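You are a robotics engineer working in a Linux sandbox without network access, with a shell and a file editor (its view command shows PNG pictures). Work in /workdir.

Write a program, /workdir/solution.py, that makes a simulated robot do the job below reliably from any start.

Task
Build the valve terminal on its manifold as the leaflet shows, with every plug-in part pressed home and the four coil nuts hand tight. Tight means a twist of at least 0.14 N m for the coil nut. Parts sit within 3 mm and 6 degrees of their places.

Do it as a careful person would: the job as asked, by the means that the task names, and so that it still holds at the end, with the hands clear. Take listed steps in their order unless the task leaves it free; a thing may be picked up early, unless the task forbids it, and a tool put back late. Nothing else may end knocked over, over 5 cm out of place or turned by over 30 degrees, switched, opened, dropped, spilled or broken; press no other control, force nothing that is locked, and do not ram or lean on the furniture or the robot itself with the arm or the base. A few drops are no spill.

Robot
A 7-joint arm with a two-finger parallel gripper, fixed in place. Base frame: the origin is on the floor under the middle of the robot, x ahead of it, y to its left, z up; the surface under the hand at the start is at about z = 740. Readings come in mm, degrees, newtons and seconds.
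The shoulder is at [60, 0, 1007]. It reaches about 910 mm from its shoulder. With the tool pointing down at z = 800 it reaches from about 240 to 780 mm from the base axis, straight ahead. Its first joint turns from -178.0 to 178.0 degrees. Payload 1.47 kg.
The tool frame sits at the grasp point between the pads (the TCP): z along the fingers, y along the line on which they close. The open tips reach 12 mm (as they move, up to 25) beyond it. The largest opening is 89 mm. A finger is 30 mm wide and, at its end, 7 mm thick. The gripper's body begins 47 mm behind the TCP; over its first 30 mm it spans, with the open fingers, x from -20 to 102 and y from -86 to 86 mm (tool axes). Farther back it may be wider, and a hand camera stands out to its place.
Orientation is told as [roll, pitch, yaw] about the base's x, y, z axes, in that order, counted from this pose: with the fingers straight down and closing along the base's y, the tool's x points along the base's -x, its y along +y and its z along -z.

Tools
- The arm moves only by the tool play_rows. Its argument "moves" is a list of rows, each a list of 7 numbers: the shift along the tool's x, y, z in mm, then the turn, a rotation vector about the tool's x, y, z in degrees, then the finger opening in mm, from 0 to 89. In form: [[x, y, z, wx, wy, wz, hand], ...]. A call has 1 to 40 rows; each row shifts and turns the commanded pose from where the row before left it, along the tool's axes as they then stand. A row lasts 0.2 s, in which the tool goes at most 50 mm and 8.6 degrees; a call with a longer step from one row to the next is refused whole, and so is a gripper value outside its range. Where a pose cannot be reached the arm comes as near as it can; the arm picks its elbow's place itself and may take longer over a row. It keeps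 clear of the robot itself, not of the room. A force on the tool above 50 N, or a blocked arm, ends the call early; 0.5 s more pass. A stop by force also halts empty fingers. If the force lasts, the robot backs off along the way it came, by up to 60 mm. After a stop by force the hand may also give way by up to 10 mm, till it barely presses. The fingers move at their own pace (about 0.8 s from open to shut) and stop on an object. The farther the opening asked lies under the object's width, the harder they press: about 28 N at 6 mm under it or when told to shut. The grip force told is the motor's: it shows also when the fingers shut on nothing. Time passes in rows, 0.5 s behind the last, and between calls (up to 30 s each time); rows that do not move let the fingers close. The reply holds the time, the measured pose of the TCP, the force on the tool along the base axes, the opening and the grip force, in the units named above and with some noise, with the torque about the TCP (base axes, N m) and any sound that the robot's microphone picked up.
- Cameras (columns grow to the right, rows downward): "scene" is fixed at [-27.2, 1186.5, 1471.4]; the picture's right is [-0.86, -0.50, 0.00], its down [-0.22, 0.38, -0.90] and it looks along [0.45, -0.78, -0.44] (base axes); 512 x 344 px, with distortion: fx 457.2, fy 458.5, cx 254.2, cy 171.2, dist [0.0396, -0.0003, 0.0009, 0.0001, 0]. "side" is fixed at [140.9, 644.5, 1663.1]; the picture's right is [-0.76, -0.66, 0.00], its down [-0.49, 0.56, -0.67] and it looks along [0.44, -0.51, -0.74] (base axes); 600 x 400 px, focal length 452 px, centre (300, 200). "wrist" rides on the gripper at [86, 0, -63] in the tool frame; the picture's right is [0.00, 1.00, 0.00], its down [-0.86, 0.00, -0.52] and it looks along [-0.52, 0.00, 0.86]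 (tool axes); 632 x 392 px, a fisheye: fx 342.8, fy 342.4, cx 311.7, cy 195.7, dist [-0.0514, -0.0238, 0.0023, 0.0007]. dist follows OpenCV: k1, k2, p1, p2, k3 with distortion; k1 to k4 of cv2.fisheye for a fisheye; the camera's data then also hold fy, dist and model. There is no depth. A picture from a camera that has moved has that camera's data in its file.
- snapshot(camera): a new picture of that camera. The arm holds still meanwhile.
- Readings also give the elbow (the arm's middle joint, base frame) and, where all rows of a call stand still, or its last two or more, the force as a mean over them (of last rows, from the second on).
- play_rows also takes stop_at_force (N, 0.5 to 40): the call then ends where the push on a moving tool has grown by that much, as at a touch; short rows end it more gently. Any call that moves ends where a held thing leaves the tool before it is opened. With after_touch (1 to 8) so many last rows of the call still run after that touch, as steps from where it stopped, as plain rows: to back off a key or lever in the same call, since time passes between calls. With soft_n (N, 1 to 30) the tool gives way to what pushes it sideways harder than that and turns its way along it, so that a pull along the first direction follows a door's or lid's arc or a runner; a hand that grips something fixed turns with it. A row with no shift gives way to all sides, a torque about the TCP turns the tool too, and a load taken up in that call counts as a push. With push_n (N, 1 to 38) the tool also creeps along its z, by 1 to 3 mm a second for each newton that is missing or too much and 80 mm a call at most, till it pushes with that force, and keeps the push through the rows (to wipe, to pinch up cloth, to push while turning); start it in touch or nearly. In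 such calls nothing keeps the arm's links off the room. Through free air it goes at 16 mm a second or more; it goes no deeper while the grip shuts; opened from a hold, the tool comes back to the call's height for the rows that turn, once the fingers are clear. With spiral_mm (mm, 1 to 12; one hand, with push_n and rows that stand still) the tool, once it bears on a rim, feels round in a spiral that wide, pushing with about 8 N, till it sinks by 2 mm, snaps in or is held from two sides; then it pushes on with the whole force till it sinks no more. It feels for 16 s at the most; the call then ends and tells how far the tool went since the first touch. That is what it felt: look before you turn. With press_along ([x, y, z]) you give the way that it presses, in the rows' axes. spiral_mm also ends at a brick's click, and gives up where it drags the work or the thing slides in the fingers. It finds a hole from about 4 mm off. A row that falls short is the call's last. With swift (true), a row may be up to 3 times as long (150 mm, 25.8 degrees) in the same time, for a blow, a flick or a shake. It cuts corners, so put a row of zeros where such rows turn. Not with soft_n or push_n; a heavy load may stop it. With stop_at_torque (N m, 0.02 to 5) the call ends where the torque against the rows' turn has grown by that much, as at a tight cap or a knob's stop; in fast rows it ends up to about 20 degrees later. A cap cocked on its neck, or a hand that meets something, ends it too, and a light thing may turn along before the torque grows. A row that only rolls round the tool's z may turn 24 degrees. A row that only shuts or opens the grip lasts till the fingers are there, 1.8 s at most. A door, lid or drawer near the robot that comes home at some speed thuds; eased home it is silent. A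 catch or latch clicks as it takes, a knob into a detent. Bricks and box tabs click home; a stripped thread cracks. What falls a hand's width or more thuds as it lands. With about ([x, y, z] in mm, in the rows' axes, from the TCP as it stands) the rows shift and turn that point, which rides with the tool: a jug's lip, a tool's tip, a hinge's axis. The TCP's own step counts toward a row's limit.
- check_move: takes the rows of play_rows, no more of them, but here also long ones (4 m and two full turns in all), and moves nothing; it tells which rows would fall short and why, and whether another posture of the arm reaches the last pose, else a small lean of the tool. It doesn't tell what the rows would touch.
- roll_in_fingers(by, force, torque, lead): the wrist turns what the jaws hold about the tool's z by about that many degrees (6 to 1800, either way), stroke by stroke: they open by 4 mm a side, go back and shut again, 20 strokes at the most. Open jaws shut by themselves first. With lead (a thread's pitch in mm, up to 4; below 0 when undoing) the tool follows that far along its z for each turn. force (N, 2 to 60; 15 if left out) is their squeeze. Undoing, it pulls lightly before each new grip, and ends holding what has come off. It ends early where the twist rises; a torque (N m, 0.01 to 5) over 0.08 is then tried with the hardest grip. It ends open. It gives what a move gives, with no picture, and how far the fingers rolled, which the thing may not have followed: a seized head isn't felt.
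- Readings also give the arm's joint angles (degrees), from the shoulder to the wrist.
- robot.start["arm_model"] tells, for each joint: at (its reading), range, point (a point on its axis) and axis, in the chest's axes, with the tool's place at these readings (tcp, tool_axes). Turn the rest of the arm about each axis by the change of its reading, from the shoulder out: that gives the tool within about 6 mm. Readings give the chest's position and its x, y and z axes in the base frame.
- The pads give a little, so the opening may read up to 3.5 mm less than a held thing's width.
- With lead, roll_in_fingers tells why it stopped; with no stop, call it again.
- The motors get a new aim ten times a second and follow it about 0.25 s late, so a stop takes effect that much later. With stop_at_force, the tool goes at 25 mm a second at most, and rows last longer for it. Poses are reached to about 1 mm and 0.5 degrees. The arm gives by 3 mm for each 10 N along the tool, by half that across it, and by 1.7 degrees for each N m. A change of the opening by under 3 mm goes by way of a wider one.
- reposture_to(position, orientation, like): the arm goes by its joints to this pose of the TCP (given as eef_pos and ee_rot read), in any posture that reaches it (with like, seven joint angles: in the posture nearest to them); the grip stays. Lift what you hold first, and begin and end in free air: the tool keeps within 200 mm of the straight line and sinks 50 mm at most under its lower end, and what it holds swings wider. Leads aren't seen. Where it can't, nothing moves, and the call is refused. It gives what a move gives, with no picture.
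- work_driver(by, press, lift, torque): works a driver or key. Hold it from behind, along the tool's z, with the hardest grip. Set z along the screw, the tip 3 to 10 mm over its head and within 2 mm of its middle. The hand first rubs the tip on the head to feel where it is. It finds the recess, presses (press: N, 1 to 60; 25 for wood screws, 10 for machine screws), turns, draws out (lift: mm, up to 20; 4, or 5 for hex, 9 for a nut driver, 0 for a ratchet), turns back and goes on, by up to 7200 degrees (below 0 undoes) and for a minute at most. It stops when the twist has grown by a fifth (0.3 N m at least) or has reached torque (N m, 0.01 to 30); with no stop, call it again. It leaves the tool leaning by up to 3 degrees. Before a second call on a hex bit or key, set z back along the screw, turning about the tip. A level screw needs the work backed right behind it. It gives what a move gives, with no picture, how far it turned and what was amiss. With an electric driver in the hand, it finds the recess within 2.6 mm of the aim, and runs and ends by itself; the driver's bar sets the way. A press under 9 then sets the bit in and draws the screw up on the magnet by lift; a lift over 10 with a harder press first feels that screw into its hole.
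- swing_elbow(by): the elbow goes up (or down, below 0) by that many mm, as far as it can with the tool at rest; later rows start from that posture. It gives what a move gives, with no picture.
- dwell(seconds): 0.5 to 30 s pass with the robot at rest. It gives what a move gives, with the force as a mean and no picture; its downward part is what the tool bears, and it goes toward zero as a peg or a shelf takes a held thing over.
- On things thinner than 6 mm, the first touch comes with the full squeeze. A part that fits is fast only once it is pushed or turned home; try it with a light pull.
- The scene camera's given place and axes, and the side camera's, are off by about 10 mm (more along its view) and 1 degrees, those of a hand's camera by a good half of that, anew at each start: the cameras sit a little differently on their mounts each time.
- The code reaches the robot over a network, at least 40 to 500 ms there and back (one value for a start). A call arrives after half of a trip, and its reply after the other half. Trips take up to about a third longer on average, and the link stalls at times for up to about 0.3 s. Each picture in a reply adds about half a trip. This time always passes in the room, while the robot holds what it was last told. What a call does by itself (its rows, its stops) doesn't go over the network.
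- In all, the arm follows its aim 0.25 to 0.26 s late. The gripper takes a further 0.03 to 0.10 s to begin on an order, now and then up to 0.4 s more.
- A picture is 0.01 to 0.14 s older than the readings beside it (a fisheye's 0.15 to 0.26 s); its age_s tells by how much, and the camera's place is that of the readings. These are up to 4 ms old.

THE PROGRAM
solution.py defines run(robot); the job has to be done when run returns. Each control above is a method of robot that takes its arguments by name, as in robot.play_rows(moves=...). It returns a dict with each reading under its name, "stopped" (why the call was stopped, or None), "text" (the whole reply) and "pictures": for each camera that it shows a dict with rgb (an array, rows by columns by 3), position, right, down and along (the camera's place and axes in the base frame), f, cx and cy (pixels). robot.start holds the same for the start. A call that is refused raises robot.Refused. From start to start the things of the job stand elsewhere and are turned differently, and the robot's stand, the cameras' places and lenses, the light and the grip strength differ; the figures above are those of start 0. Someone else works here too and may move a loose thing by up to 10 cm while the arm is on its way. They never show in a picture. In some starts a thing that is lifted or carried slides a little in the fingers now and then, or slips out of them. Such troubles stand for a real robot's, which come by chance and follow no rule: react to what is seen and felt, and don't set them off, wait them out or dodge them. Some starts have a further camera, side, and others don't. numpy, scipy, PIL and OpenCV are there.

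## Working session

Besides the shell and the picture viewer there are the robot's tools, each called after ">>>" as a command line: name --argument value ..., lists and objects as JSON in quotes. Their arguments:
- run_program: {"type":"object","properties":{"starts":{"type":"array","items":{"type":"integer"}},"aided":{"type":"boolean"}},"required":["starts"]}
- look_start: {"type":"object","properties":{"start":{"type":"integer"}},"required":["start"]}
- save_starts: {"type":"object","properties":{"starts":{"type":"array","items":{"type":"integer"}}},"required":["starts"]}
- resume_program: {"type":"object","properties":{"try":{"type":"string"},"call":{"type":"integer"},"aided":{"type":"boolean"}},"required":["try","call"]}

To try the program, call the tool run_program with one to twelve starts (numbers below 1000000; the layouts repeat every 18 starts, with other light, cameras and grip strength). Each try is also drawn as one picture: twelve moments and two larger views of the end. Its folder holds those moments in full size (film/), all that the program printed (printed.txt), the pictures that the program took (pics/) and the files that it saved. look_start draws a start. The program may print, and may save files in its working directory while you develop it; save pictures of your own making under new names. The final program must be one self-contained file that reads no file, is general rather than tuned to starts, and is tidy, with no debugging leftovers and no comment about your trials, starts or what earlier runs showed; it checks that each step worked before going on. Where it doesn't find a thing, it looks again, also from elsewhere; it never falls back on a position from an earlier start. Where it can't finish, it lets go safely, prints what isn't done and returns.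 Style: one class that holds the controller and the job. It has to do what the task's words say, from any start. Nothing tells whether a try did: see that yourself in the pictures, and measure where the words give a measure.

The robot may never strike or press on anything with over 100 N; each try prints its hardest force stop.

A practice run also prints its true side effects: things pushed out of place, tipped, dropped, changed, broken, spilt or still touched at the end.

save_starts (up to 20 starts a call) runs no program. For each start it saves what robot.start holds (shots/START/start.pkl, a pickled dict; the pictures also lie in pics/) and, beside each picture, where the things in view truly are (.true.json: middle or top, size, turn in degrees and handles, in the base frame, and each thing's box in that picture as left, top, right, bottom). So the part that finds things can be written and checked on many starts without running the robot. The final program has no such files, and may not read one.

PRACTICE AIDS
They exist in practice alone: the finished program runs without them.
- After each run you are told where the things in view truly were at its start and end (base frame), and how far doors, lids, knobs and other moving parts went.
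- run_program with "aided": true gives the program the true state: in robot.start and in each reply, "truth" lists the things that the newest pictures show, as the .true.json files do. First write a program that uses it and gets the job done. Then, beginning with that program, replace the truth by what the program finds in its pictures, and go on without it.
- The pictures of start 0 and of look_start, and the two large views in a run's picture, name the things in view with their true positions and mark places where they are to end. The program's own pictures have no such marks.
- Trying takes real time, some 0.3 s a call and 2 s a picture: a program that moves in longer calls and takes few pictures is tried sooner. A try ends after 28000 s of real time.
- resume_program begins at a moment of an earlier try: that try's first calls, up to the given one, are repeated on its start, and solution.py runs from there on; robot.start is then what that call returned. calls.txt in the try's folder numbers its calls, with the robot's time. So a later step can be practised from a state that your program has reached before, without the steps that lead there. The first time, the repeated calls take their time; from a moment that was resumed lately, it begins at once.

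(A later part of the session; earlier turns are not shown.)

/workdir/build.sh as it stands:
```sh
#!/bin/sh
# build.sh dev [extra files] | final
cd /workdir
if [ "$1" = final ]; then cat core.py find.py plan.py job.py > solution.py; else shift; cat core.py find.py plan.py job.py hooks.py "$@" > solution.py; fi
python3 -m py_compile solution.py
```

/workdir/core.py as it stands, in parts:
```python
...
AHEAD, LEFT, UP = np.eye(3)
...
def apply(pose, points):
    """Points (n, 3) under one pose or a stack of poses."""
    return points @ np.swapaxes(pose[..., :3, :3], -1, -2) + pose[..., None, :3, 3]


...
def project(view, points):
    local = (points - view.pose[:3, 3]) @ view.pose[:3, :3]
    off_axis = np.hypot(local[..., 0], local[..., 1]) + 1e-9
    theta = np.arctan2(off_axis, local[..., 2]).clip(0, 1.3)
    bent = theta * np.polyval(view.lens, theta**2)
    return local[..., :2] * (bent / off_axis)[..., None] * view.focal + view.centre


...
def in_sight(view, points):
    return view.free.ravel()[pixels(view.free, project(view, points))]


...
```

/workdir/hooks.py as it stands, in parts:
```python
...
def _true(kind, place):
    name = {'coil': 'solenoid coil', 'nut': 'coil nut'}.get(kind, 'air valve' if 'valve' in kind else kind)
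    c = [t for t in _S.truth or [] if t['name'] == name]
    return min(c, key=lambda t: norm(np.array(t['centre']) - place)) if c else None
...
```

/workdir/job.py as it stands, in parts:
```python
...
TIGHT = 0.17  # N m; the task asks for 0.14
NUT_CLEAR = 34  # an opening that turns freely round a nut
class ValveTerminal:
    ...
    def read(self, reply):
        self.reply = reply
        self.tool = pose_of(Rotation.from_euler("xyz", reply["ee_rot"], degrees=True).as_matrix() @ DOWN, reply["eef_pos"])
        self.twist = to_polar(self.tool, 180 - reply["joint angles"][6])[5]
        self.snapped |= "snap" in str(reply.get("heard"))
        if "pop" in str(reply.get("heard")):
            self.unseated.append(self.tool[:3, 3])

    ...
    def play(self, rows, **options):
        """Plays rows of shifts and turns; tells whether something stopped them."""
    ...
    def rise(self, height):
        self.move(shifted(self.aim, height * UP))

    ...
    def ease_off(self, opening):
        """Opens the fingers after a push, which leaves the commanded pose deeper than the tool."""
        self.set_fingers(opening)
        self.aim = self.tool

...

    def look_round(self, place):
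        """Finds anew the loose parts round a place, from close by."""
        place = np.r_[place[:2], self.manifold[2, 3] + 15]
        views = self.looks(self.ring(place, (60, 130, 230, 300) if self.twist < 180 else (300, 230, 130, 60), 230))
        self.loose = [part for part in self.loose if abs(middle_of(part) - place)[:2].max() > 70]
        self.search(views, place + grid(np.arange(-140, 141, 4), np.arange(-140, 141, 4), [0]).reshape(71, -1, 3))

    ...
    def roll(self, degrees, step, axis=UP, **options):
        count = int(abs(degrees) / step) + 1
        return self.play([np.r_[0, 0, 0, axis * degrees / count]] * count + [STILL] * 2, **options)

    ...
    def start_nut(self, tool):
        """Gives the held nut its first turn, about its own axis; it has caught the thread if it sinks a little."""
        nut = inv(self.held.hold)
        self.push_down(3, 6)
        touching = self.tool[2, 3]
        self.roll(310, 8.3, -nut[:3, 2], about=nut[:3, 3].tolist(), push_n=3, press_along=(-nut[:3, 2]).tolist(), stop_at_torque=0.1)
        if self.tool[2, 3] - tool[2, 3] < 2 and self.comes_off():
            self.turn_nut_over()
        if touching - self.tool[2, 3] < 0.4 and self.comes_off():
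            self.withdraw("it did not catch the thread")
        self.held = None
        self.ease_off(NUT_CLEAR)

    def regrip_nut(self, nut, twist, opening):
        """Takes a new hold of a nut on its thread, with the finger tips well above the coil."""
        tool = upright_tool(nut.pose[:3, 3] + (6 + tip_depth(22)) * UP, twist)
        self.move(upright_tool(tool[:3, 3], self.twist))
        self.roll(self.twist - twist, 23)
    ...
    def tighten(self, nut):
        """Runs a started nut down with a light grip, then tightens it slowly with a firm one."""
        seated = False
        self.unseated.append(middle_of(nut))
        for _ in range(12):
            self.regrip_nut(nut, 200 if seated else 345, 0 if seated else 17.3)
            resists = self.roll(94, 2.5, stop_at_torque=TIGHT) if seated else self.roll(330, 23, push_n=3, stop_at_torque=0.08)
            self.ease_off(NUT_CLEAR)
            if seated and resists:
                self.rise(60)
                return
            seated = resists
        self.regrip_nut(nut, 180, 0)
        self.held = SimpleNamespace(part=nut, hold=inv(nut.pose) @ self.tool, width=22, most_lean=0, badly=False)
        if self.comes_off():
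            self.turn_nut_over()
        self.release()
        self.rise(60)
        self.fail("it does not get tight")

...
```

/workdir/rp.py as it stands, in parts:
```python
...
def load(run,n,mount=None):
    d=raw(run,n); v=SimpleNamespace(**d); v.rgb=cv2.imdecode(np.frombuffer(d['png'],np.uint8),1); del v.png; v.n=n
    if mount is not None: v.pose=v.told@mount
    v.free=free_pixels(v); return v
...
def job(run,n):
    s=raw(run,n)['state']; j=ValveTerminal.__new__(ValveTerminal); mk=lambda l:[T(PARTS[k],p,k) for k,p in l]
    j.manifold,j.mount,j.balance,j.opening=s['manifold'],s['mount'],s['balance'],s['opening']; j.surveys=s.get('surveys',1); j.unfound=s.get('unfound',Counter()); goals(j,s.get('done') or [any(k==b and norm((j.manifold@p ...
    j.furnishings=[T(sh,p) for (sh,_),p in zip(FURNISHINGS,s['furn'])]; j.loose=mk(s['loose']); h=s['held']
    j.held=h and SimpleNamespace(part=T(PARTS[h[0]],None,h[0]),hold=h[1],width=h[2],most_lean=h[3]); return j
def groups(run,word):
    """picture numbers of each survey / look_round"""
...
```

```bash
cd /workdir && grep -h TORQUE runs/019_start*/log.txt | cut -c1-420; grep -n -B45 TORQUE runs/019_start1002/log.txt | cut -c1-230 | tail -46
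```

```text
 821   1395  TORQUE -149.2/0.02/-36.0 -150.4/0.07/ -151.3/0.07/-37.0 -152.1/0.05/ -153.4/0.03/-38.0 -154.3/0.07/ -155.2/0.08/-38.0 -156.1/0.07/ -157.5/0.08/-39.0
 847   1482  TORQUE -172.3/-0.01/-39.0 -173.3/0.06/ -174.1/0.05/-39.0 -175.2/0.07/ -176.1/0.07/-40.0 -177.4/0.09/ -178.3/0.06/-41.0 -179.2/0.07/ 179.9/0.09/-42.0
 771   1479  TORQUE -161.3/-0.01/141.0 -161.9/0.06/ -162.9/0.05/141.0 -163.8/0.04/ -164.7/0.06/141.0 -166.0/0.05/ -167.0/0.01/141.0 -167.9/0.04/ -168.9/0.01/141.0
 816   1347  TORQUE -141.5/0.01/175.0 -142.4/0.05/ -143.4/0.08/173.0 -144.3/0.08/ -145.6/0.07/172.0 -146.5/0.06/ -147.4/0.08/171.0 -148.3/0.10/ -149.7/0.08/169.0
 795   1301  TORQUE -155.6/0.00/-90.0 -156.3/0.06/ -157.3/0.02/-90.0 -158.3/0.02/ -159.3/0.05/-90.0 -160.3/0.00/ -161.3/-0.00/-90.0 -162.2/0.03/ -163.2/0.01/-90.0
 817   1494  TORQUE -167.5/-0.04/-106.0 -168.4/0.06/ -169.4/0.05/-107.0 -170.3/0.03/ -171.2/0.05/-107.0 -172.1/0.05/ -173.2/0.04/-108.0 -174.3/0.05/ -175.2/0.04/-108.0
1074   1760  TORQUE -155.7/0.02/97.0 -156.6/0.07/ -157.6/0.06/96.0 -158.5/0.05/ -159.4/0.05/95.0 -160.5/0.08/ -161.4/0.07/94.0 -162.4/0.10/ -163.3/0.09/93.0
 905   1479  TORQUE -145.2/-0.01/-75.0 -146.2/-0.02/ -147.1/0.01/-75.0 -148.1/0.03/ -149.0/0.02/-75.0 -150.1/0.06/ -151.0/0.06/-75.0 -152.2/-0.01/ -153.2/0.07/-76.0
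 852   1611  TORQUE -145.1/-0.03/-157.0 -145.6/0.06/ -146.8/0.10/-158.0 -147.7/0.08/ -148.7/0.07/-160.0 -149.6/0.09/ -150.8/0.10/-161.0 -151.8/0.02/ -152.6/0.12/-162.0
 782   1396  TORQUE -160.9/0.00/137.0 -161.6/0.04/ -162.6/0.06/136.0 -163.8/0.05/ -164.8/0.05/136.0 -165.8/0.06/ -166.8/0.08/136.0 -167.8/0.07/ -168.8/0.09/135.0
1057- 798   1430    < inspect 0.8 [67.7 41.9 70.7  0.8  0.4] ERR [ 0.6 -0.3  0.5] yaw -0.0 tilt 0/0 cpu 0.2
1058- 798   1430  > let_go 
1059- 799   1431   . {'moves': 3} [557.6, 72.1, 947.3] [4.1, 0.3, 65.1] F [-0.1, 0.9, -0.1] J -58 33 79 145 Tz -0.02 w 88.6 0.1  
1060- 800   1433  . {'moves': 2} [557.7, 72.0, 947.2] [4.2, 0.3, 65.1] F [0.05, -0.08, 0.04] J -58 33 79 145 Tz 0.01 w 34.1 0.1  
1061- 802   1439  . {'moves': 23} [549.0, -109.1, 903.8] [0.0, 0.0, -172.3] F [-0.01, -0.04, -0.23] J -83 59 93 19 Tz 0.0 w 34.1 0.1  
1062- 803   1440  . {'moves': 3} [550.1, -109.2, 853.2] [-0.1, 0.0, -172.4] F [-0.5, -0.4, 0.4] J -81 62 88 21 Tz 0.02 w 34.1 0.1  
1063- 804   1441  . {'moves': 3} [549.5, -109.7, 853.4] [-0.1, 0.0, -172.4] F [0.34, 0.07, -0.17] J -82 62 88 21 Tz -0.03 w 34.1 0.1  
1064- 805   1442  . {'moves': 2} [548.7, -107.0, 853.3] [0.0, 0.0, -172.4] F [0.1, -0.1, 0.1] J -82 62 88 21 Tz 0.01 w 34.1 0.0  
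1065- 806   1444  . {'moves': 2} [548.8, -108.8, 853.6] [-0.1, 0.0, -172.4] F [0.5, -0.7, -0.2] J -82 62 88 21 Tz 0.0 w 34.1 0.1  
1066- 807   1445  . {'moves': 2} [548.7, -108.6, 853.6] [-0.1, 0.0, -172.3] F [0.06, 0.38, 0.16] J -82 62 88 21 Tz 0.05 w 21.2 27.9  
1067- 808   1446  . {'moves': 1} [548.7, -108.6, 853.6] [-0.1, 0.0, -172.3] F [-0.22, 0.33, 0.11] J -82 62 88 21 Tz -0.02 w 21.2 27.9  
1068- 809   1447  . {'moves': 1} [548.7, -108.6, 853.6] [-0.1, 0.0, -172.3] F [-0.37, 0.67, 0.29] J -82 62 88 21 Tz 0.02 w 21.2 28.2  
1069- 810   1448  . {'moves': 1} [548.7, -108.6, 853.6] [-0.1, 0.0, -172.3] F [-0.22, 0.66, -0.04] J -82 62 88 21 Tz -0.02 w 21.2 27.9  
1070- 812   1449  . {'moves': 3} [548.8, -108.6, 853.6] [-0.1, 0.0, -173.2] F [0.14, 0.18, 0.03] J -82 62 88 22 Tz 0.07 w 21.2 27.9  
1071- 813   1450  . {'moves': 1} [548.8, -108.6, 853.6] [-0.1, 0.0, -173.2] F [0.0, 0.01, 0.38] J -82 62 88 22 Tz 0.09 w 21.2 28.2  
1072- 814   1451  . {'moves': 1} [548.8, -108.6, 853.6] [-0.1, 0.0, -173.3] F [0.07, 0.07, -0.14] J -82 62 88 22 Tz 0.06 w 21.2 27.6  
1073- 815   1452  . {'moves': 1} [548.8, -108.5, 853.6] [-0.1, 0.0, -173.3] F [0.45, 0.18, -0.04] J -82 62 88 22 Tz 0.03 w 21.2 27.8  
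1074- 816   1454  . {'moves': 3} [549.0, -108.5, 853.6] [-0.1, -0.2, -174.0] F [-3.53, -0.66, 1.13] J -81 62 88 23 Tz 0.11 w 21.2 27.8  
1075- 817   1455  . {'moves': 1} [549.0, -108.5, 853.6] [-0.1, -0.2, -174.1] F [-3.36, -0.07, 1.17] J -81 62 88 23 Tz 0.08 w 21.2 28.3  
1076- 818   1456  . {'moves': 1} [549.0, -108.5, 853.6] [-0.1, -0.2, -174.1] F [-3.3, -0.07, 0.97] J -81 62 88 23 Tz 0.04 w 21.2 27.9  
1077- 819   1456  . {'moves': 1} [549.0, -108.5, 853.6] [-0.1, -0.2, -174.1] F [-3.28, 0.18, 1.25] J -81 62 88 23 Tz 0.04 w 21.2 28.0  
1078- 821   1458  . {'moves': 3} [549.2, -108.5, 853.6] [0.1, -0.3, -175.1] F [-2.66, -0.48, 2.92] J -81 61 87 24 Tz 0.09 w 21.2 27.9  
1079- 822   1459  . {'moves': 1} [549.2, -108.5, 853.6] [0.1, -0.3, -175.2] F [-1.78, -0.15, 2.46] J -81 61 87 24 Tz 0.09 w 21.2 27.6  
1080- 823   1460  . {'moves': 1} [549.2, -108.5, 853.6] [0.1, -0.3, -175.2] F [-1.37, -0.66, 2.69] J -81 61 87 24 Tz 0.06 w 21.2 27.6  
1081- 824   1461  . {'moves': 1} [549.2, -108.5, 853.6] [0.1, -0.3, -175.2] F [-1.66, 0.02, 2.45] J -81 61 87 24 Tz 0.07 w 21.2 27.9  
1082- 825   1462  . {'moves': 3} [549.2, -108.5, 853.6] [0.1, -0.3, -175.9] F [0.04, -0.39, 0.67] J -81 61 87 24 Tz 0.14 w 21.2 27.9  
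1083- 826   1463  . {'moves': 1} [549.2, -108.5, 853.6] [0.1, -0.3, -176.0] F [-0.08, -0.03, 0.13] J -81 61 87 25 Tz 0.09 w 21.2 28.4  
1084- 827   1464  . {'moves': 1} [549.2, -108.5, 853.6] [0.1, -0.3, -176.1] F [-0.05, 0.03, 0.03] J -81 61 87 25 Tz 0.06 w 21.2 28.2  
1085- 828   1465  . {'moves': 1} [549.2, -108.5, 853.6] [0.1, -0.3, -176.1] F [0.07, 0.06, -0.2] J -81 61 87 25 Tz 0.05 w 21.2 28.1  
1086- 830   1467  . {'moves': 3} [549.2, -108.5, 853.6] [0.1, -0.3, -177.3] F [0.57, -0.06, -0.13] J -81 61 87 26 Tz 0.13 w 21.2 28.2  
1087- 831   1468  . {'moves': 1} [549.2, -108.5, 853.6] [0.1, -0.3, -177.4] F [0.39, 0.03, -0.02] J -81 61 87 26 Tz 0.11 w 21.2 28.0  
1088- 832   1468  . {'moves': 1} [549.2, -108.5, 853.6] [0.1, -0.3, -177.4] F [0.05, 0.15, 0.04] J -81 61 87 26 Tz 0.09 w 21.2 27.7  
1089- 833   1469  . {'moves': 1} [549.2, -108.5, 853.6] [0.1, -0.3, -177.4] F [0.04, 0.08, 0.14] J -81 61 87 26 Tz 0.07 w 21.2 27.6  
1090- 834   1471  . {'moves': 3} [549.3, -108.5, 853.6] [0.1, -0.3, -178.2] F [0.2, -0.21, 0.05] J -81 61 87 27 Tz 0.14 w 21.6 28.1  
1091- 835   1472  . {'moves': 1} [549.3, -108.5, 853.6] [0.1, -0.3, -178.3] F [0.35, -0.23, -0.18] J -81 61 87 27 Tz 0.07 w 21.6 28.6  
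1092- 836   1472  . {'moves': 1} [549.3, -108.5, 853.6] [0.1, -0.3, -178.3] F [0.38, -0.38, 0.07] J -81 61 87 27 Tz 0.07 w 21.6 27.2  
1093- 837   1474  . {'moves': 1} [549.3, -108.5, 853.6] [0.1, -0.3, -178.3] F [0.12, 0.14, -0.08] J -81 61 87 27 Tz 0.03 w 21.6 27.4  
1094- 839   1475  . {'moves': 3} [549.3, -108.5, 853.6] [0.1, -0.3, -179.1] F [0.4, -0.12, 0.04] J -81 60 87 28 Tz 0.18 w 21.6 27.6  
1095- 840   1476  . {'moves': 1} [549.3, -108.5, 853.6] [0.1, -0.3, -179.2] F [0.32, -0.1, 0.06] J -81 60 87 28 Tz 0.08 w 21.6 28.2  
1096- 841   1477  . {'moves': 1} [549.3, -108.5, 853.6] [0.1, -0.3, -179.2] F [0.04, 0.14, 0.2] J -81 60 87 28 Tz 0.06 w 21.6 27.8  
1097- 842   1478  . {'moves': 1} [549.3, -108.5, 853.6] [0.1, -0.3, -179.2] F [0.47, 0.02, 0.24] J -81 60 87 28 Tz 0.08 w 21.6 27.7  
1098- 843   1479  . {'moves': 3} [549.3, -108.5, 853.6] [0.1, -0.3, -179.9] F [0.18, -0.17, 0.03] J -81 60 87 28 Tz 0.21 w 21.6 27.9  
1099- 844   1480  . {'moves': 1} [549.3, -108.5, 853.6] [0.1, -0.3, 180.0] F [0.24, 0.15, 0.19] J -81 60 87 28 Tz 0.11 w 21.6 28.2  
1100- 845   1481  . {'moves': 1} [549.3, -108.5, 853.6] [0.1, -0.3, 179.9] F [0.05, 0.28, 0.12] J -81 60 87 28 Tz 0.08 w 21.6 27.5  
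1101- 846   1482  . {'moves': 1} [549.3, -108.5, 853.6] [0.1, -0.3, 179.9] F [0.44, 0.0, -0.03] J -81 60 87 28 Tz 0.09 w 21.6 28.0  
1102: 847   1482  TORQUE -172.3/-0.01/-39.0 -173.3/0.06/ -174.1/0.05/-39.0 -175.2/0.07/ -176.1/0.07/-40.0 -177.4/0.09/ -178.3/0.06/-41.0 -179.2/0.07/ 179.9/0.09/-42.0
```

```bash
cd /workdir && awk '/> tighten/{c++} c==1' runs/019_start1002/log.txt | awk '{print} /< tighten/{exit}' | cut -c1-260 | tail -32
```

```text
 368    630    . {'moves': 17} [549.1, 75.8, 854.1] [0.2, -0.3, -6.5] F [-0.36, -0.12, -0.38] J -12 14 22 -160 Tz -0.03 w 33.9 0.1  
 369    632    . {'moves': 2} [549.2, 75.7, 854.2] [0.2, -0.3, -6.6] F [-0.03, -0.2, 0.11] J -12 14 22 -160 Tz -0.04 w 21.5 10.9  
 370    636    . {'moves': 17, 'push_n': 3, 'stop_at_torque': 0.08} [549.4, 75.6, 852.6] [-0.1, 0.0, 23.1] F [-0.73, 0.13, 2.68] J 24 14 -16 162 Tz 0.03 w 21.5 10.7  
 371    637    . {'moves': 2} [549.4, 75.9, 851.2] [-0.1, 0.0, 23.6] F [0.06, -0.01, 0.54] J 24 14 -15 162 Tz -0.01 w 34.1 0.1  
 372    638    . {'moves': 2} [549.5, 76.0, 853.6] [-0.1, 0.0, 23.6] F [-0.1, -0.2, 0.0] J 24 14 -15 162 Tz -0.01 w 34.1 0.0  
 373    642    . {'moves': 17} [548.0, 75.4, 852.9] [0.1, -0.2, -6.0] F [-0.12, -0.16, 0.06] J -12 14 22 -160 Tz 0.01 w 34.1 0.0  
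 374    644    . {'moves': 2} [549.4, 75.9, 853.1] [-0.2, 0.2, -6.1] F [0.2, -0.6, 0.7] J -12 14 22 -160 Tz -0.03 w 34.1 0.1  
 375    645    . {'moves': 2} [549.5, 75.9, 853.2] [-0.2, 0.2, -6.1] F [0.02, -0.27, 0.25] J -12 14 22 -160 Tz -0.01 w 21.3 11.4  
 376    649    . {'moves': 17, 'push_n': 3, 'stop_at_torque': 0.08} [549.1, 75.6, 851.5] [0.1, 0.5, 23.3] F [-2.7, -1.62, 2.72] J 24 14 -16 162 Tz 0.0 w 21.3 11.4  {'heard': 'snap'}
 377    651    . {'moves': 2} [549.0, 75.6, 851.5] [0.1, 0.5, 23.2] F [0.09, -0.23, 0.05] J 24 14 -16 162 Tz 0.02 w 34.0 0.1  
 378    652    . {'moves': 2} [549.7, 76.0, 853.3] [-0.2, -0.4, 23.8] F [-0.4, -0.1, -0.7] J 24 14 -16 162 Tz 0.01 w 34.0 0.1  
 379    656    . {'moves': 17} [549.8, 76.2, 852.8] [0.2, -0.4, -6.2] F [-0.11, 0.27, 0.13] J -12 14 21 -160 Tz 0.03 w 34.0 0.1  
 380    657    . {'moves': 2} [549.2, 75.9, 853.7] [-0.2, 0.0, -6.3] F [-0.1, 0.5, 0.8] J -12 14 21 -160 Tz 0.0 w 34.0 0.1  
 381    659    . {'moves': 2} [549.2, 75.6, 853.8] [-0.2, 0.0, -6.3] F [0.03, -0.42, 0.18] J -12 14 21 -160 Tz -0.02 w 21.0 11.0  
 382    663    . {'moves': 17, 'push_n': 3, 'stop_at_torque': 0.08} [549.3, 75.7, 852.3] [-0.1, 0.0, 23.5] F [-0.76, -0.09, 2.91] J 24 14 -16 162 Tz 0.04 w 21.0 11.0  
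 383    665    . {'moves': 2} [548.7, 75.6, 850.6] [-0.1, 0.0, 23.5] F [0.02, -0.1, 0.93] J 24 14 -16 162 Tz 0.0 w 33.9 0.0  
 384    666    . {'moves': 2} [549.3, 76.2, 854.3] [-0.1, 0.0, 23.5] F [0.4, 0.2, 0.1] J 24 14 -16 162 Tz 0.01 w 33.9 0.0  
 385    670    . {'moves': 17} [549.1, 76.7, 853.8] [-0.2, -0.1, -5.9] F [-0.11, -0.19, 0.31] J -12 14 22 -160 Tz -0.01 w 33.9 0.1  
 386    671    . {'moves': 2} [549.8, 75.8, 853.8] [0.2, 0.3, -6.4] F [-0.2, -0.2, -0.7] J -12 14 22 -160 Tz 0.01 w 33.9 0.1  
 387    672    . {'moves': 2} [548.4, 76.2, 854.0] [-0.2, -0.1, -5.9] F [-0.1, -0.1, 0.0] J -12 14 22 -160 Tz 0.02 w 33.9 0.1  
 388    673    . {'moves': 2} [549.0, 75.2, 852.8] [-0.2, -0.1, -6.4] F [0.7, 0.3, 0.1] J -12 14 21 -160 Tz 0.02 w 33.9 0.0  
 389    674    . {'moves': 2} [548.9, 75.4, 852.8] [0.2, 0.3, -6.4] F [-0.37, 0.22, -0.19] J -12 14 22 -160 Tz 0.02 w 21.2 11.5  
 390    676    . {'moves': 17, 'push_n': 3, 'stop_at_torque': 0.08} [549.9, 74.9, 852.0] [0.1, 0.0, -47.5] F [1.5, -0.9, 0.3] J -7 14 16 -120 Tz 0.03 w 22.2 11.7 STOP stopped in row 4: the torque grew by the amount asked; the commanded pose is now the measu {'
 391    678    . {'moves': 2} [549.9, 74.9, 852.1] [0.1, 0.0, -47.5] F [0.33, 0.06, 0.13] J -7 14 17 -120 Tz -0.01 w 34.7 0.0  
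 392    679    . {'moves': 2} [548.8, 76.0, 853.4] [0.1, 0.0, -47.5] F [0.4, -0.2, 0.6] J -7 14 17 -120 Tz 0.0 w 34.7 0.1  
 393    681    . {'moves': 7} [548.4, 76.6, 853.9] [0.0, 0.1, -151.0] F [-0.04, -0.06, 0.07] J 4 13 5 -19 Tz -0.01 w 34.7 0.1  
 394    682    . {'moves': 2} [549.4, 75.6, 853.0] [0.0, 0.1, -151.0] F [0.7, 0.0, -0.2] J 4 13 5 -19 Tz -0.01 w 34.7 0.0  
 395    684    . {'moves': 2} [549.3, 76.0, 853.1] [0.0, -0.2, -150.9] F [-0.65, 0.81, 0.19] J 4 13 5 -19 Tz 0.01 w 21.2 27.0  {'heard': 'snap'}
 396    687    . {'moves': 40, 'stop_at_torque': 0.17} [549.4, 76.0, 853.0] [-0.1, -0.4, -169.3] F [-0.8, 1.3, -0.5] J 6 13 3 -1 Tz -0.07 w 21.2 28.3 STOP stopped in row 8: the torque grew by the amount asked; the commanded pose is now the measu {'stopped in r
 397    688    . {'moves': 2} [549.4, 76.0, 853.0] [-0.2, -0.4, -169.2] F [-0.23, 0.08, -0.16] J 6 13 3 -1 Tz -0.02 w 33.6 0.2  
 398    690    . {'moves': 3} [549.2, 75.5, 914.7] [-0.2, -0.3, -169.2] F [-0.1, -0.9, -1.6] J 6 8 3 -2 Tz 0.03 w 33.6 0.1  
 398    690   < tighten None coil ERR [ 0.6 -0.3  0.5] yaw -0.0 tilt 0/0 nut ERR [ 0.1 -0.3  0.5] yaw 0.0 tilt 0/0 cpu 0.2
```

```bash
cd /workdir && sed -n 393,397p runs/019_start1002/calls.txt | cut -c1-200; cat > e1.py <<'EOF'


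def RESUME(j):
    j.opening = 0; here = j.tool[:3, 3] - 25 * UP
    def show(tag):
        j.robot.snapshot(camera='wrist')
        print(tag, 'tool', j.reply['ee_rot'][2], 'nut', _true('nut', here)['yaw'], _true('nut', here)['centre'][2], 'coil', _true('coil', here)['yaw'], 'Tz', j.reply['ft_torque'][2], str(j.reply['stopped'])[:18], j.reply.get('heard', ''))
    show('start')
    for thr in (0.04, 0.06, 0.08, 0.10, 0.12, 0.14, 0.14, 0.17, 0.17, 0.20, 0.20, 0.23, 0.23, 0.26, 0.26, 0.30, 0.34):
        j.play([np.r_[0, 0, 0, 0, 0, 0.5]] * 40, stop_at_torque=thr); show(thr)
EOF
./build.sh dev e1.py
```

```text
393 680.9 s play_rows
394 682.0 s play_rows
395 683.5 s play_rows
396 686.9 s play_rows
397 688.2 s play_rows
```

>>> resume_program --try "019_start1002" --call 395 --aided true

```text
start 1002: the program ran to its end; ended at 739 s after 35 calls; force stops 0; side effects: vt nut is still touched; picture: runs/020_start1002/film.png
truly, at the start (base frame, mm): solenoid coil middle [603.0, -110.0, 753.0], turned -81.0 degrees; solenoid coil middle [378.0, -373.0, 753.0], turned -23.0 degrees; solenoid coil middle [633.0, -171.0, 753.0], turned -112.0 degrees; solenoid coil middle [511.0, -276.0, 757.0], turned -174.0 degrees; air valve middle [583.0, 294.0, 772.0], turned -119.0 degrees; coil nut middle [632.0, -37.0, 746.0], turned 132.0 degrees; air valve middle [647.0, 485.0, 768.0], turned -134.0 degrees; coil nut middle [388.0, -441.0, 746.0], turned 112.0 degrees; air valve middle [678.0, 34.0, 768.0], turned 126.0 degrees; coil nut middle [760.0, -309.0, 746.0], turned -79.0 degrees; air valve middle [459.0, -12.0, 771.0], turned -43.0 degrees; coil nut middle [731.0, -451.0, 746.0], turned -22.0 degrees; blanking plate middle [401.0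, 150.0, 750.0], turned 111.0 degrees; bus module middle [695.0, 119.0, 766.0], turned 97.0 degrees; silencer middle [717.0, -114.0, 764.0], turned 47.0 degrees; silencer middle [539.0, -521.0, 748.0], turned 177.0 degrees
truly, at the end (base frame, mm): solenoid coil middle [554.0, -109.0, 809.0], turned -89.0 degrees; solenoid coil middle [553.0, 76.0, 809.0], turned -92.0 degrees; solenoid coil middle [554.0, 30.0, 809.0], turned -90.0 degrees; solenoid coil middle [553.0, -63.0, 809.0], turned -91.0 degrees; air valve middle [534.0, 76.0, 802.0], turned -89.0 degrees; coil nut middle [549.0, 76.0, 828.0], turned 50.0 degrees; air valve middle [534.0, 30.0, 802.0], turned -90.0 degrees; coil nut middle [388.0, -441.0, 746.0], turned 112.0 degrees; air valve middle [534.0, -62.0, 802.0], turned -90.0 degrees; air valve middle [534.0, -108.0, 802.0], turned -90.0 degrees; coil nut middle [731.0, -451.0, 746.0], turned -22.0 degrees; blanking plate middle [534.0, -16.0, 784.0], turned -90.0 degrees; bus module middle [534.0, 125.0, 800.0], turned -90.0 degrees; silencer middle [717.0, -114.0, 764.0], turned 47.0 degrees; silencer middle [539.0, -521.0, 748.0], turned 177.0 degrees; pressure gauge middle [415.0, -196.0, 762.0], turned -43.0 degrees
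start tool -150.9 nut 75.0 828.0 coil -90.0 Tz 0.01 None snap
0.04 tool -154.2 nut 72.0 828.0 coil -90.0 Tz 0.03 stopped in row 7:  
0.06 tool -160.2 nut 66.0 828.0 coil -90.0 Tz -0.08 stopped in row 14: 
0.08 tool -160.7 nut 65.0 828.0 coil -90.0 Tz -0.03 stopped in row 4:  
0.1 tool -162.5 nut 64.0 828.0 coil -90.0 Tz -0.03 stopped in row 6:  
0.12 tool -164.5 nut 62.0 828.0 coil -90.0 Tz 0.01 stopped in row 6:  
0.14 tool -166.5 nut 60.0 828.0 coil -90.0 Tz -0.02 stopped in row 6:  
0.14 tool -167.0 nut 59.0 828.0 coil -90.0 Tz -0.05 stopped in row 3:  
0.17 tool -168.5 nut 58.0 828.0 coil -90.0 Tz -0.03 stopped in row 5:  
0.17 tool -168.9 nut 57.0 828.0 coil -90.0 Tz -0.03 stopped in row 3:  
0.2 tool -170.8 nut 56.0 828.0 coil -91.0 Tz -0.03 stopped in row 6:  
0.2 tool -171.5 nut 55.0 828.0 coil -91.0 Tz -0.07 stopped in row 4:  
0.23 tool -172.8 nut 54.0 828.0 coil -91.0 Tz 0.01 stopped in row 4:  
0.23 tool -174.2 nut 54.0 828.0 coil -91.0 Tz 0.01 stopped in row 4:  
0.26 tool -176.5 nut 52.0 828.0 coil -91.0 Tz -0.03 stopped in row 7:  
0.26 tool -177.0 nut 52.0 828.0 coil -91.0 Tz -0.02 stopped in row 4:  
0.3 tool -177.8 nut 52.0 828.0 coil -91.0 Tz 0.02 stopped in row 4:  
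0.34 tool 162.2 nut 50.0 828.0 coil -92.0 Tz 0.09 None 
time 739 cpu 3 MB 143 pics 0
```

```bash
cd /workdir && grep -c TORQUE runs/019_start*/log.txt | tr '\n' ' '; for s in 1003 1011; do echo; echo == $s; grep -B38 TORQUE runs/019_start$s/log.txt | grep -E "'moves': (3|2)" | cut -c1-150 | tail -11; done; echo; echo "final strokes:"; grep -h "stop_at_torque': 0.17" runs/019_start*/log.txt runs/017_start*/log.txt | sed -E "s/.* w ([0-9.]+) ([0-9.]+) (STOP stopped in row ([0-9]+))?.*/\2:\4/" | tr '\n' ' '
```

```text
runs/019_start1000/log.txt:1 runs/019_start1001/log.txt:0 runs/019_start1002/log.txt:1 runs/019_start1003/log.txt:1 runs/019_start1004/log.txt:1 runs/019_start1005/log.txt:1 runs/019_start1011/log.txt:1 runs/019_start1012/log.txt:0 runs/019_start1013/log.txt:1 runs/019_start1014/log.txt:1 runs/019_start1015/log.txt:1 runs/019_start1016/log.txt:1 
== 1003
 729   1434  . {'moves': 3} [550.7, -9.1, 855.9] [0.1, 0.0, -160.8] F [0.16, 0.17, -0.11] J -1 12 0 -20 Tz -0.02 w 34.0 0.1  
 730   1435  . {'moves': 2} [549.1, -8.6, 852.6] [0.1, 0.0, -160.8] F [0.4, 0.6, -0.7] J 0 12 0 -20 Tz 0.0 w 34.0 0.1  
 731   1437  . {'moves': 2} [549.0, -8.2, 852.8] [0.1, 0.0, -161.3] F [-0.41, 0.62, 0.07] J 0 12 0 -20 Tz -0.01 w 22.1 28.1  
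 736   1442  . {'moves': 3} [548.9, -8.3, 852.8] [0.0, 0.0, -161.9] F [-0.26, 1.11, 0.0] J 0 12 -1 -19 Tz 0.07 w 22.1 28.0  
 740   1447  . {'moves': 3} [548.7, -8.3, 852.8] [0.0, 0.1, -162.8] F [2.13, 1.17, 0.03] J 0 12 -1 -18 Tz 0.06 w 22.1 27.6  
 745   1452  . {'moves': 3} [548.7, -8.4, 852.9] [0.0, 0.3, -163.8] F [2.18, 1.31, 0.12] J 0 12 -1 -17 Tz 0.08 w 22.1 28.3  
 749   1456  . {'moves': 3} [548.5, -8.4, 852.9] [0.0, 0.4, -164.7] F [2.06, 1.56, -0.1] J 0 12 -1 -17 Tz 0.08 w 22.1 27.5  
 754   1462  . {'moves': 3} [548.3, -8.4, 852.9] [0.1, 0.4, -166.0] F [2.43, 2.15, -0.25] J 0 12 -1 -15 Tz 0.04 w 21.8 27.8  
 758   1466  . {'moves': 3} [548.2, -8.5, 852.9] [0.0, 0.4, -167.0] F [0.08, 0.92, -0.16] J 0 12 -1 -14 Tz 0.04 w 21.8 28.1  
 763   1471  . {'moves': 3} [548.3, -8.4, 852.9] [0.0, 0.4, -167.9] F [0.14, 0.0, 0.0] J 0 12 -1 -13 Tz 0.06 w 21.8 27.5  
 767   1476  . {'moves': 3} [548.4, -8.4, 852.9] [0.1, 0.4, -168.9] F [-0.17, 0.32, 2.01] J 0 12 -1 -12 Tz 0.01 w 21.8 27.7  

== 1011
 775   1454  . {'moves': 2} [548.2, -62.7, 853.4] [-0.1, -0.1, -167.1] F [0.4, 0.3, -0.4] J 106 -38 -105 10 Tz -0.02 w 34.1 0.1  
 776   1455  . {'moves': 2} [549.0, -62.0, 852.4] [0.4, 0.1, -167.2] F [-1.4, 0.4, -0.2] J 106 -38 -106 11 Tz -0.03 w 34.1 0.1  
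 777   1456  . {'moves': 2} [549.0, -62.0, 852.5] [0.4, 0.1, -167.6] F [-0.14, -0.27, 0.05] J 106 -38 -106 11 Tz -0.04 w 22.2 28.2  
 782   1461  . {'moves': 3} [549.0, -62.0, 852.5] [0.3, 0.1, -168.3] F [0.57, -0.52, 0.05] J 106 -38 -106 12 Tz 0.11 w 22.2 27.5  
 786   1465  . {'moves': 3} [549.0, -62.0, 852.5] [0.3, 0.1, -169.3] F [0.07, -0.06, 0.06] J 106 -38 -106 13 Tz 0.1 w 22.2 28.3  
 791   1470  . {'moves': 3} [549.1, -62.0, 852.5] [0.3, 0.1, -170.2] F [-0.15, -0.23, -0.15] J 106 -37 -106 13 Tz 0.09 w 22.2 27.8  
 795   1474  . {'moves': 3} [549.1, -62.0, 852.5] [0.3, 0.2, -171.1] F [0.12, -0.31, 0.0] J 107 -37 -106 14 Tz 0.09 w 22.2 28.1  
 800   1478  . {'moves': 3} [549.1, -62.0, 852.5] [0.3, 0.2, -172.1] F [0.24, -0.25, -0.02] J 107 -37 -106 15 Tz 0.05 w 22.2 28.3  
 804   1482  . {'moves': 3} [549.1, -62.0, 852.5] [0.3, 0.2, -173.1] F [0.42, -0.42, 0.09] J 107 -37 -106 16 Tz 0.07 w 22.2 27.5  
 809   1487  . {'moves': 3} [549.0, -62.0, 852.5] [0.2, 0.2, -174.2] F [0.19, 0.45, 0.2] J 107 -37 -106 17 Tz 0.07 w 21.9 27.5  
 813   1491  . {'moves': 3} [549.1, -62.0, 852.5] [0.2, 0.2, -175.1] F [0.17, 0.01, 0.04] J 107 -36 -107 18 Tz 0.09 w 21.9 28.2  

final strokes:
27.5:3 27.9:3 27.4:11 27.9:3 26.9:3 26.8:3 27.4:3 27.2:6 28.3:8 28.3:4 27.8:5 27.6:3 28.2:11 28.3:4 28.2:18 28.3:7 27.4:12 26.3:7 27.5:3 26.7:3 20.5:8 20.2:3 19.9:5 19.6:3 27.9:3 28.0:7 27.6:9 27.8:13 26.3:3 25.8:3 26.1:3 25.8:14 22.7:16 23.1:12 23.0:8 22.8:3 27.9:6 27.3:3 28.2:7 28.1:11 20.3:9 20.2:10 19.7:5 19.9:9 27.8:3 28.0:8 28.5:4 28.2:3 27.9:9 27.7:7 27.8:3 28.0:4 26.6:3 25.9:16 25.6:3 25.9:4 24.8:3 25.1:15 25.3:5 24.7:3 28.4:8 28.0:5 27.7:8 28.2:12 27.9:9 28.1:7 28.6:13 28.0:3 26.0:3 25.6:4 25.4:8 26.1:3 28.1:3 27.5:3 27.8:12 27.6:3 26.9:3 26.6:3 26.8:3 26.7:3 27.5:3 27.5:9 28.2:4 28.3:8 28.4:3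 28.1:7 27.7:3 27.5:3 28.1:3 27.9:3 28.0:6 28.0:9 
```

```bash
cd /workdir && for s in 1000 1003 1005 1011; do echo == $s; grep -h -B2 -E "stop_at_torque': 0.17" runs/019_start$s/log.txt | grep -v '^--' | cut -c1-190 | awk '{printf "%s\n", $0}' | sed -E 's/ F \[[^]]*\] J [-0-9 ]*//; s/: the torque.*//' | awk 'NR%3!=1' ; done
```

```text
== 1000
 442    743    . {'moves': 2} [549.1, 275.5, 852.9] [-0.1, 0.1, -130.7]Tz 0.0 w 21.3 28.2  
 443    744    . {'moves': 40, 'stop_at_torque': 0.17} [549.1, 275.6, 852.9] [-0.1, 0.1, -134.8]Tz -0.1 w 21.3 27.5 STOP stopped in row 3
 521    902    . {'moves': 2} [549.2, 229.7, 853.0] [0.2, -0.1, -134.7]Tz 0.0 w 21.6 28.1  {'heard': 'snap'}
 522    904    . {'moves': 40, 'stop_at_torque': 0.17} [549.1, 229.7, 853.0] [0.3, -0.1, -139.7]Tz 0.0 w 21.6 27.9 STOP stopped in row 3
 596   1051    . {'moves': 2} [548.8, 137.4, 852.8] [-0.1, 0.1, -144.3]Tz 0.04 w 22.1 27.5  
 597   1054    . {'moves': 40, 'stop_at_torque': 0.17} [549.3, 137.5, 853.0] [-0.2, -0.1, -168.5]Tz -0.09 w 21.2 27.4 STOP stopped in row 11
 667   1190    . {'moves': 2} [549.4, 92.1, 853.8] [0.1, -0.2, -149.5]Tz 0.01 w 22.1 27.7  
 668   1191    . {'moves': 40, 'stop_at_torque': 0.17} [549.4, 92.1, 853.8] [0.1, -0.2, -153.2]Tz -0.02 w 22.1 27.9 STOP stopped in row 3
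== 1003
 408    775    . {'moves': 2} [548.8, 175.5, 853.5] [0.0, 0.0, -139.9]Tz -0.01 w 22.0 28.3  
 409    779    . {'moves': 40, 'stop_at_torque': 0.17} [548.8, 175.8, 853.0] [0.3, 0.0, -164.8]Tz -0.07 w 21.1 28.2 STOP stopped in row 11
 482    937    . {'moves': 2} [548.6, 129.3, 853.0] [0.1, 0.1, -144.6]Tz 0.01 w 21.8 27.7  
 483    939    . {'moves': 40, 'stop_at_torque': 0.17} [548.6, 129.4, 852.9] [0.1, 0.2, -152.4]Tz -0.11 w 21.4 28.3 STOP stopped in row 4
 550   1088    . {'moves': 2} [548.9, 37.3, 853.0] [0.0, -0.1, -155.5]Tz 0.0 w 22.2 27.8  
 551   1094    . {'moves': 40, 'stop_at_torque': 0.17} [549.3, 37.4, 852.7] [0.1, 0.0, 162.9]Tz -0.1 w 21.1 28.2 STOP stopped in row 18
 623   1249    . {'moves': 2} [549.3, -8.2, 852.5] [-0.1, 0.1, -161.2]Tz 0.01 w 21.7 27.9  
 624   1252    . {'moves': 40, 'stop_at_torque': 0.17} [549.3, -8.2, 852.4] [0.0, 0.1, -174.9]Tz -0.11 w 21.4 28.3 STOP stopped in row 7
== 1005
 428    701    . {'moves': 2} [548.9, 175.5, 853.6] [-0.1, -0.2, -140.0]Tz 0.02 w 22.1 19.8  {'heard': 'pop'}
 429    704    . {'moves': 40, 'stop_at_torque': 0.17} [549.4, 176.4, 853.8] [0.2, 0.0, -158.3]Tz 0.0 w 21.7 20.5 STOP stopped in row 8
 506    850    . {'moves': 2} [549.1, 129.7, 853.2] [-0.2, 0.0, -145.0]Tz -0.01 w 21.3 19.8  
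 507    852    . {'moves': 40, 'stop_at_torque': 0.17} [549.1, 129.7, 853.2] [-0.2, 0.0, -149.5]Tz 0.0 w 21.3 20.2 STOP stopped in row 3
 573    980    . {'moves': 2} [549.3, 37.9, 852.8] [-0.1, -0.1, -155.6]Tz 0.0 w 21.8 19.7  
 574    983    . {'moves': 40, 'stop_at_torque': 0.17} [549.1, 37.8, 852.8] [0.0, -0.1, -166.6]Tz -0.09 w 20.9 19.9 STOP stopped in row 5
 651   1124    . {'moves': 2} [549.4, -8.5, 852.6] [0.3, 0.1, -160.8]Tz 0.0 w 21.4 20.8  
 652   1126    . {'moves': 40, 'stop_at_torque': 0.17} [549.3, -8.5, 852.6] [0.3, 0.1, -165.7]Tz -0.07 w 21.4 19.6 STOP stopped in row 3
== 1011
 443    808    . {'moves': 2} [548.8, 75.5, 853.4] [-0.2, -0.2, -151.0]Tz 0.03 w 20.9 27.7  {'heard': 'snap'}
 444    809    . {'moves': 40, 'stop_at_torque': 0.17} [548.5, 75.5, 853.4] [-0.2, -0.2, -156.0]Tz -0.08 w 20.9 27.9 STOP stopped in row 3
 512    962    . {'moves': 2} [549.3, 29.8, 853.3] [0.0, 0.1, -156.5]Tz -0.01 w 21.4 27.7  {'heard': 'snap'}
 513    965    . {'moves': 40, 'stop_at_torque': 0.17} [549.3, 29.8, 853.2] [0.0, 0.1, -171.2]Tz -0.06 w 21.4 28.0 STOP stopped in row 7
 587   1113    . {'moves': 2} [549.3, -61.9, 852.8] [0.5, 0.0, -167.2]Tz 0.0 w 21.7 28.0  {'heard': 'snap'}
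 588   1116    . {'moves': 40, 'stop_at_torque': 0.17} [548.8, -61.6, 852.9] [0.6, 0.1, 172.5]Tz 0.03 w 21.7 27.6 STOP stopped in row 9
 675   1292    . {'moves': 2} [549.4, -108.0, 852.3] [0.2, 0.1, -172.7]Tz 0.0 w 21.4 27.4  {'heard': 'snap'}
 676   1298    . {'moves': 40, 'stop_at_torque': 0.17} [549.2, -108.3, 852.3] [0.1, -0.3, 157.1]Tz 0.03 w 21.3 27.8 STOP stopped in row 13
```

```bash
cd /workdir && sed -i 's/for thr in (.*):/for thr in (0.08, 0.11, 0.14, 0.14, 0.17, 0.17, 0.20, 0.20, 0.23, 0.23, 0.26, 0.30):/' e1.py && ./build.sh dev e1.py
```

```text
(no output)
```

>>> resume_program --try "019_start1005" --call 507 --aided true

```text
start 1005: the program ran to its end; ended at 902 s after 25 calls; force stops 0; side effects: vt nut is still touched; picture: runs/021_start1005/film.png
truly, at the start (base frame, mm): solenoid coil middle [437.0, -239.0, 753.0], turned -145.0 degrees; solenoid coil middle [645.0, -417.0, 753.0], turned 66.0 degrees; solenoid coil middle [570.0, -427.0, 753.0], turned -25.0 degrees; solenoid coil middle [720.0, -287.0, 753.0], turned 75.0 degrees; air valve middle [380.0, 148.0, 768.0], turned -91.0 degrees; coil nut middle [571.0, -234.0, 750.0], turned 50.0 degrees; air valve middle [521.0, 354.0, 772.0], turned -7.0 degrees; coil nut middle [747.0, -240.0, 746.0], turned -15.0 degrees; air valve middle [373.0, 386.0, 768.0], turned -87.0 degrees; coil nut middle [370.0, -438.0, 746.0], turned 50.0 degrees; air valve middle [626.0, 160.0, 768.0], turned 143.0 degrees; coil nut middle [677.0, 68.0, 746.0], turned 49.0 degrees; blanking plate middle [610.0, 562.0, 750.0], turned -57.0 degrees; bus module middle [781.0, 375.0, 766.0], turned 3.0 degrees; silencer middle [309.0, -68.0, 764.0], turned 124.0 degrees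; silencer middle [625.0, 96.0, 764.0], turned 120.0 degrees
truly, at the end (base frame, mm): solenoid coil middle [553.0, 129.0, 809.0], turned -92.0 degrees; solenoid coil middle [553.0, -8.0, 809.0], turned -90.0 degrees; solenoid coil middle [553.0, 175.0, 809.0], turned -91.0 degrees; solenoid coil middle [553.0, 37.0, 809.0], turned -90.0 degrees; air valve middle [534.0, 176.0, 802.0], turned -91.0 degrees; coil nut middle [549.0, 176.0, 828.0], turned 130.0 degrees; air valve middle [534.0, 130.0, 802.0], turned -91.0 degrees; coil nut middle [747.0, -240.0, 746.0], turned -15.0 degrees; air valve middle [534.0, 38.0, 802.0], turned -90.0 degrees; coil nut middle [549.0, 129.0, 828.0], turned 103.0 degrees; air valve middle [534.0, -8.0, 802.0], turned -90.0 degrees; coil nut middle [677.0, 68.0, 746.0], turned 49.0 degrees; blanking plate middle [534.0, 84.0, 784.0], turned -90.0 degrees; bus module middle [534.0, 225.0, 800.0], turned -90.0 degrees; silencer middle [309.0, -68.0, 764.0], turned 124.0 degrees; silencer middle [625.0, 96.0, 764.0], turned 120.0 degrees
start tool -149.5 nut 110.0 828.0 coil -90.0 Tz 0.01 stopped in row 3:  
0.08 tool -149.6 nut 109.0 828.0 coil -90.0 Tz 0.01 stopped in row 3:  
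0.11 tool -149.8 nut 109.0 828.0 coil -90.0 Tz 0.0 stopped in row 3:  
0.14 tool -150.0 nut 109.0 828.0 coil -90.0 Tz -0.05 stopped in row 3:  
0.14 tool -150.1 nut 109.0 828.0 coil -90.0 Tz 0.04 stopped in row 2:  
0.17 tool -150.7 nut 108.0 828.0 coil -90.0 Tz -0.02 stopped in row 3:  
0.17 tool -150.9 nut 108.0 828.0 coil -90.0 Tz -0.01 stopped in row 3:  
0.2 tool -151.4 nut 108.0 828.0 coil -90.0 Tz 0.02 stopped in row 3:  
0.2 tool -151.9 nut 108.0 828.0 coil -90.0 Tz -0.02 stopped in row 4:  
0.23 tool -171.7 nut 106.0 828.0 coil -91.0 Tz 0.08 None 
0.23 tool 168.3 nut 105.0 828.0 coil -91.0 Tz 0.13 None 
0.26 tool 148.4 nut 104.0 828.0 coil -91.0 Tz 0.15 None 
0.3 tool 128.4 nut 103.0 828.0 coil -92.0 Tz 0.1 None 
time 902 cpu 3 MB 143 pics 0
```

```bash
cd /workdir && python3 - <<'EOF'
s=open('job.py').read()
old="""            self.ease_off(NUT_CLEAR)
            if seated and resists:
                self.rise(60)
                return
            seated = resists
"""
new="""            if seated and resists:
                self.roll(8, 0.5, stop_at_torque=TIGHT + 0.05)  # a little more, as far as the grip holds
                self.ease_off(NUT_CLEAR)
                self.rise(60)
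                return
            self.ease_off(NUT_CLEAR)
            seated = resists
"""
assert old in s
open('job.py','w').write(s.replace(old,new))
EOF
cat > t43.py <<'EOF'
from rp import *
run='019_start1012'
g=groups(run,'survey'); print([ (x[0],x[-1]) for x in g], groups(run,'look_round'))
j=job(run,g[1][0]); P=np.array([733,-162,769.])
print('leaflet', (inv(j.manifold)@j.furnishings[0].pose)[:3,3], apply(inv(j.furnishings[0].pose),P), apply(inv(j.manifold),P))
crops=[]
for n in g[1]+g[2]:
    v=load(run,n)
    if in_sight(v,P[None])[0] and norm(v.pose[:3,3]-P)<420:
        u=project(v,P[None])[0].astype(int); im=cv2.copyMakeBorder(v.rgb,60,60,60,60,cv2.BORDER_CONSTANT)
        c=cv2.resize(im[u[1]:u[1]+120,u[0]:u[0]+120],None,fx=2,fy=2,interpolation=cv2.INTER_CUBIC); cv2.putText(c,str(n),(3,15),0,.5,(255,0,0)); crops.append(c)
        t=[t for t in v.truth if t['name']=='blanking plate']
print(len(crops),t)
crops=crops[:12]+[crops[0]*0]*(-len(crops[:12])%4)
cv2.imwrite('v/m.png',np.vstack([np.hstack(crops[i:i+4]) for i in range(0,len(crops),4)])[...,::-1])
EOF
OMP_NUM_THREADS=1 python3 t43.py
```

```text
[(34, 66), (67, 99), (100, 132), (133, 165), (166, 198), (199, 231), (232, 264), (265, 297), (298, 330)] [[30, 31, 32, 33]]
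leaflet [210.02 -17.62   5.67] [[16.25 71.97 18.47]] [[198.91  53.92  28.95]]
14 [{'name': 'blanking plate', 'centre': [733.0, -162.0, 769.0], 'size': [22.0, 64.0, 20.0], 'yaw': 93.0, 'tilt': 137, 'foot_top_z': [740.0, 798.0]}]
```

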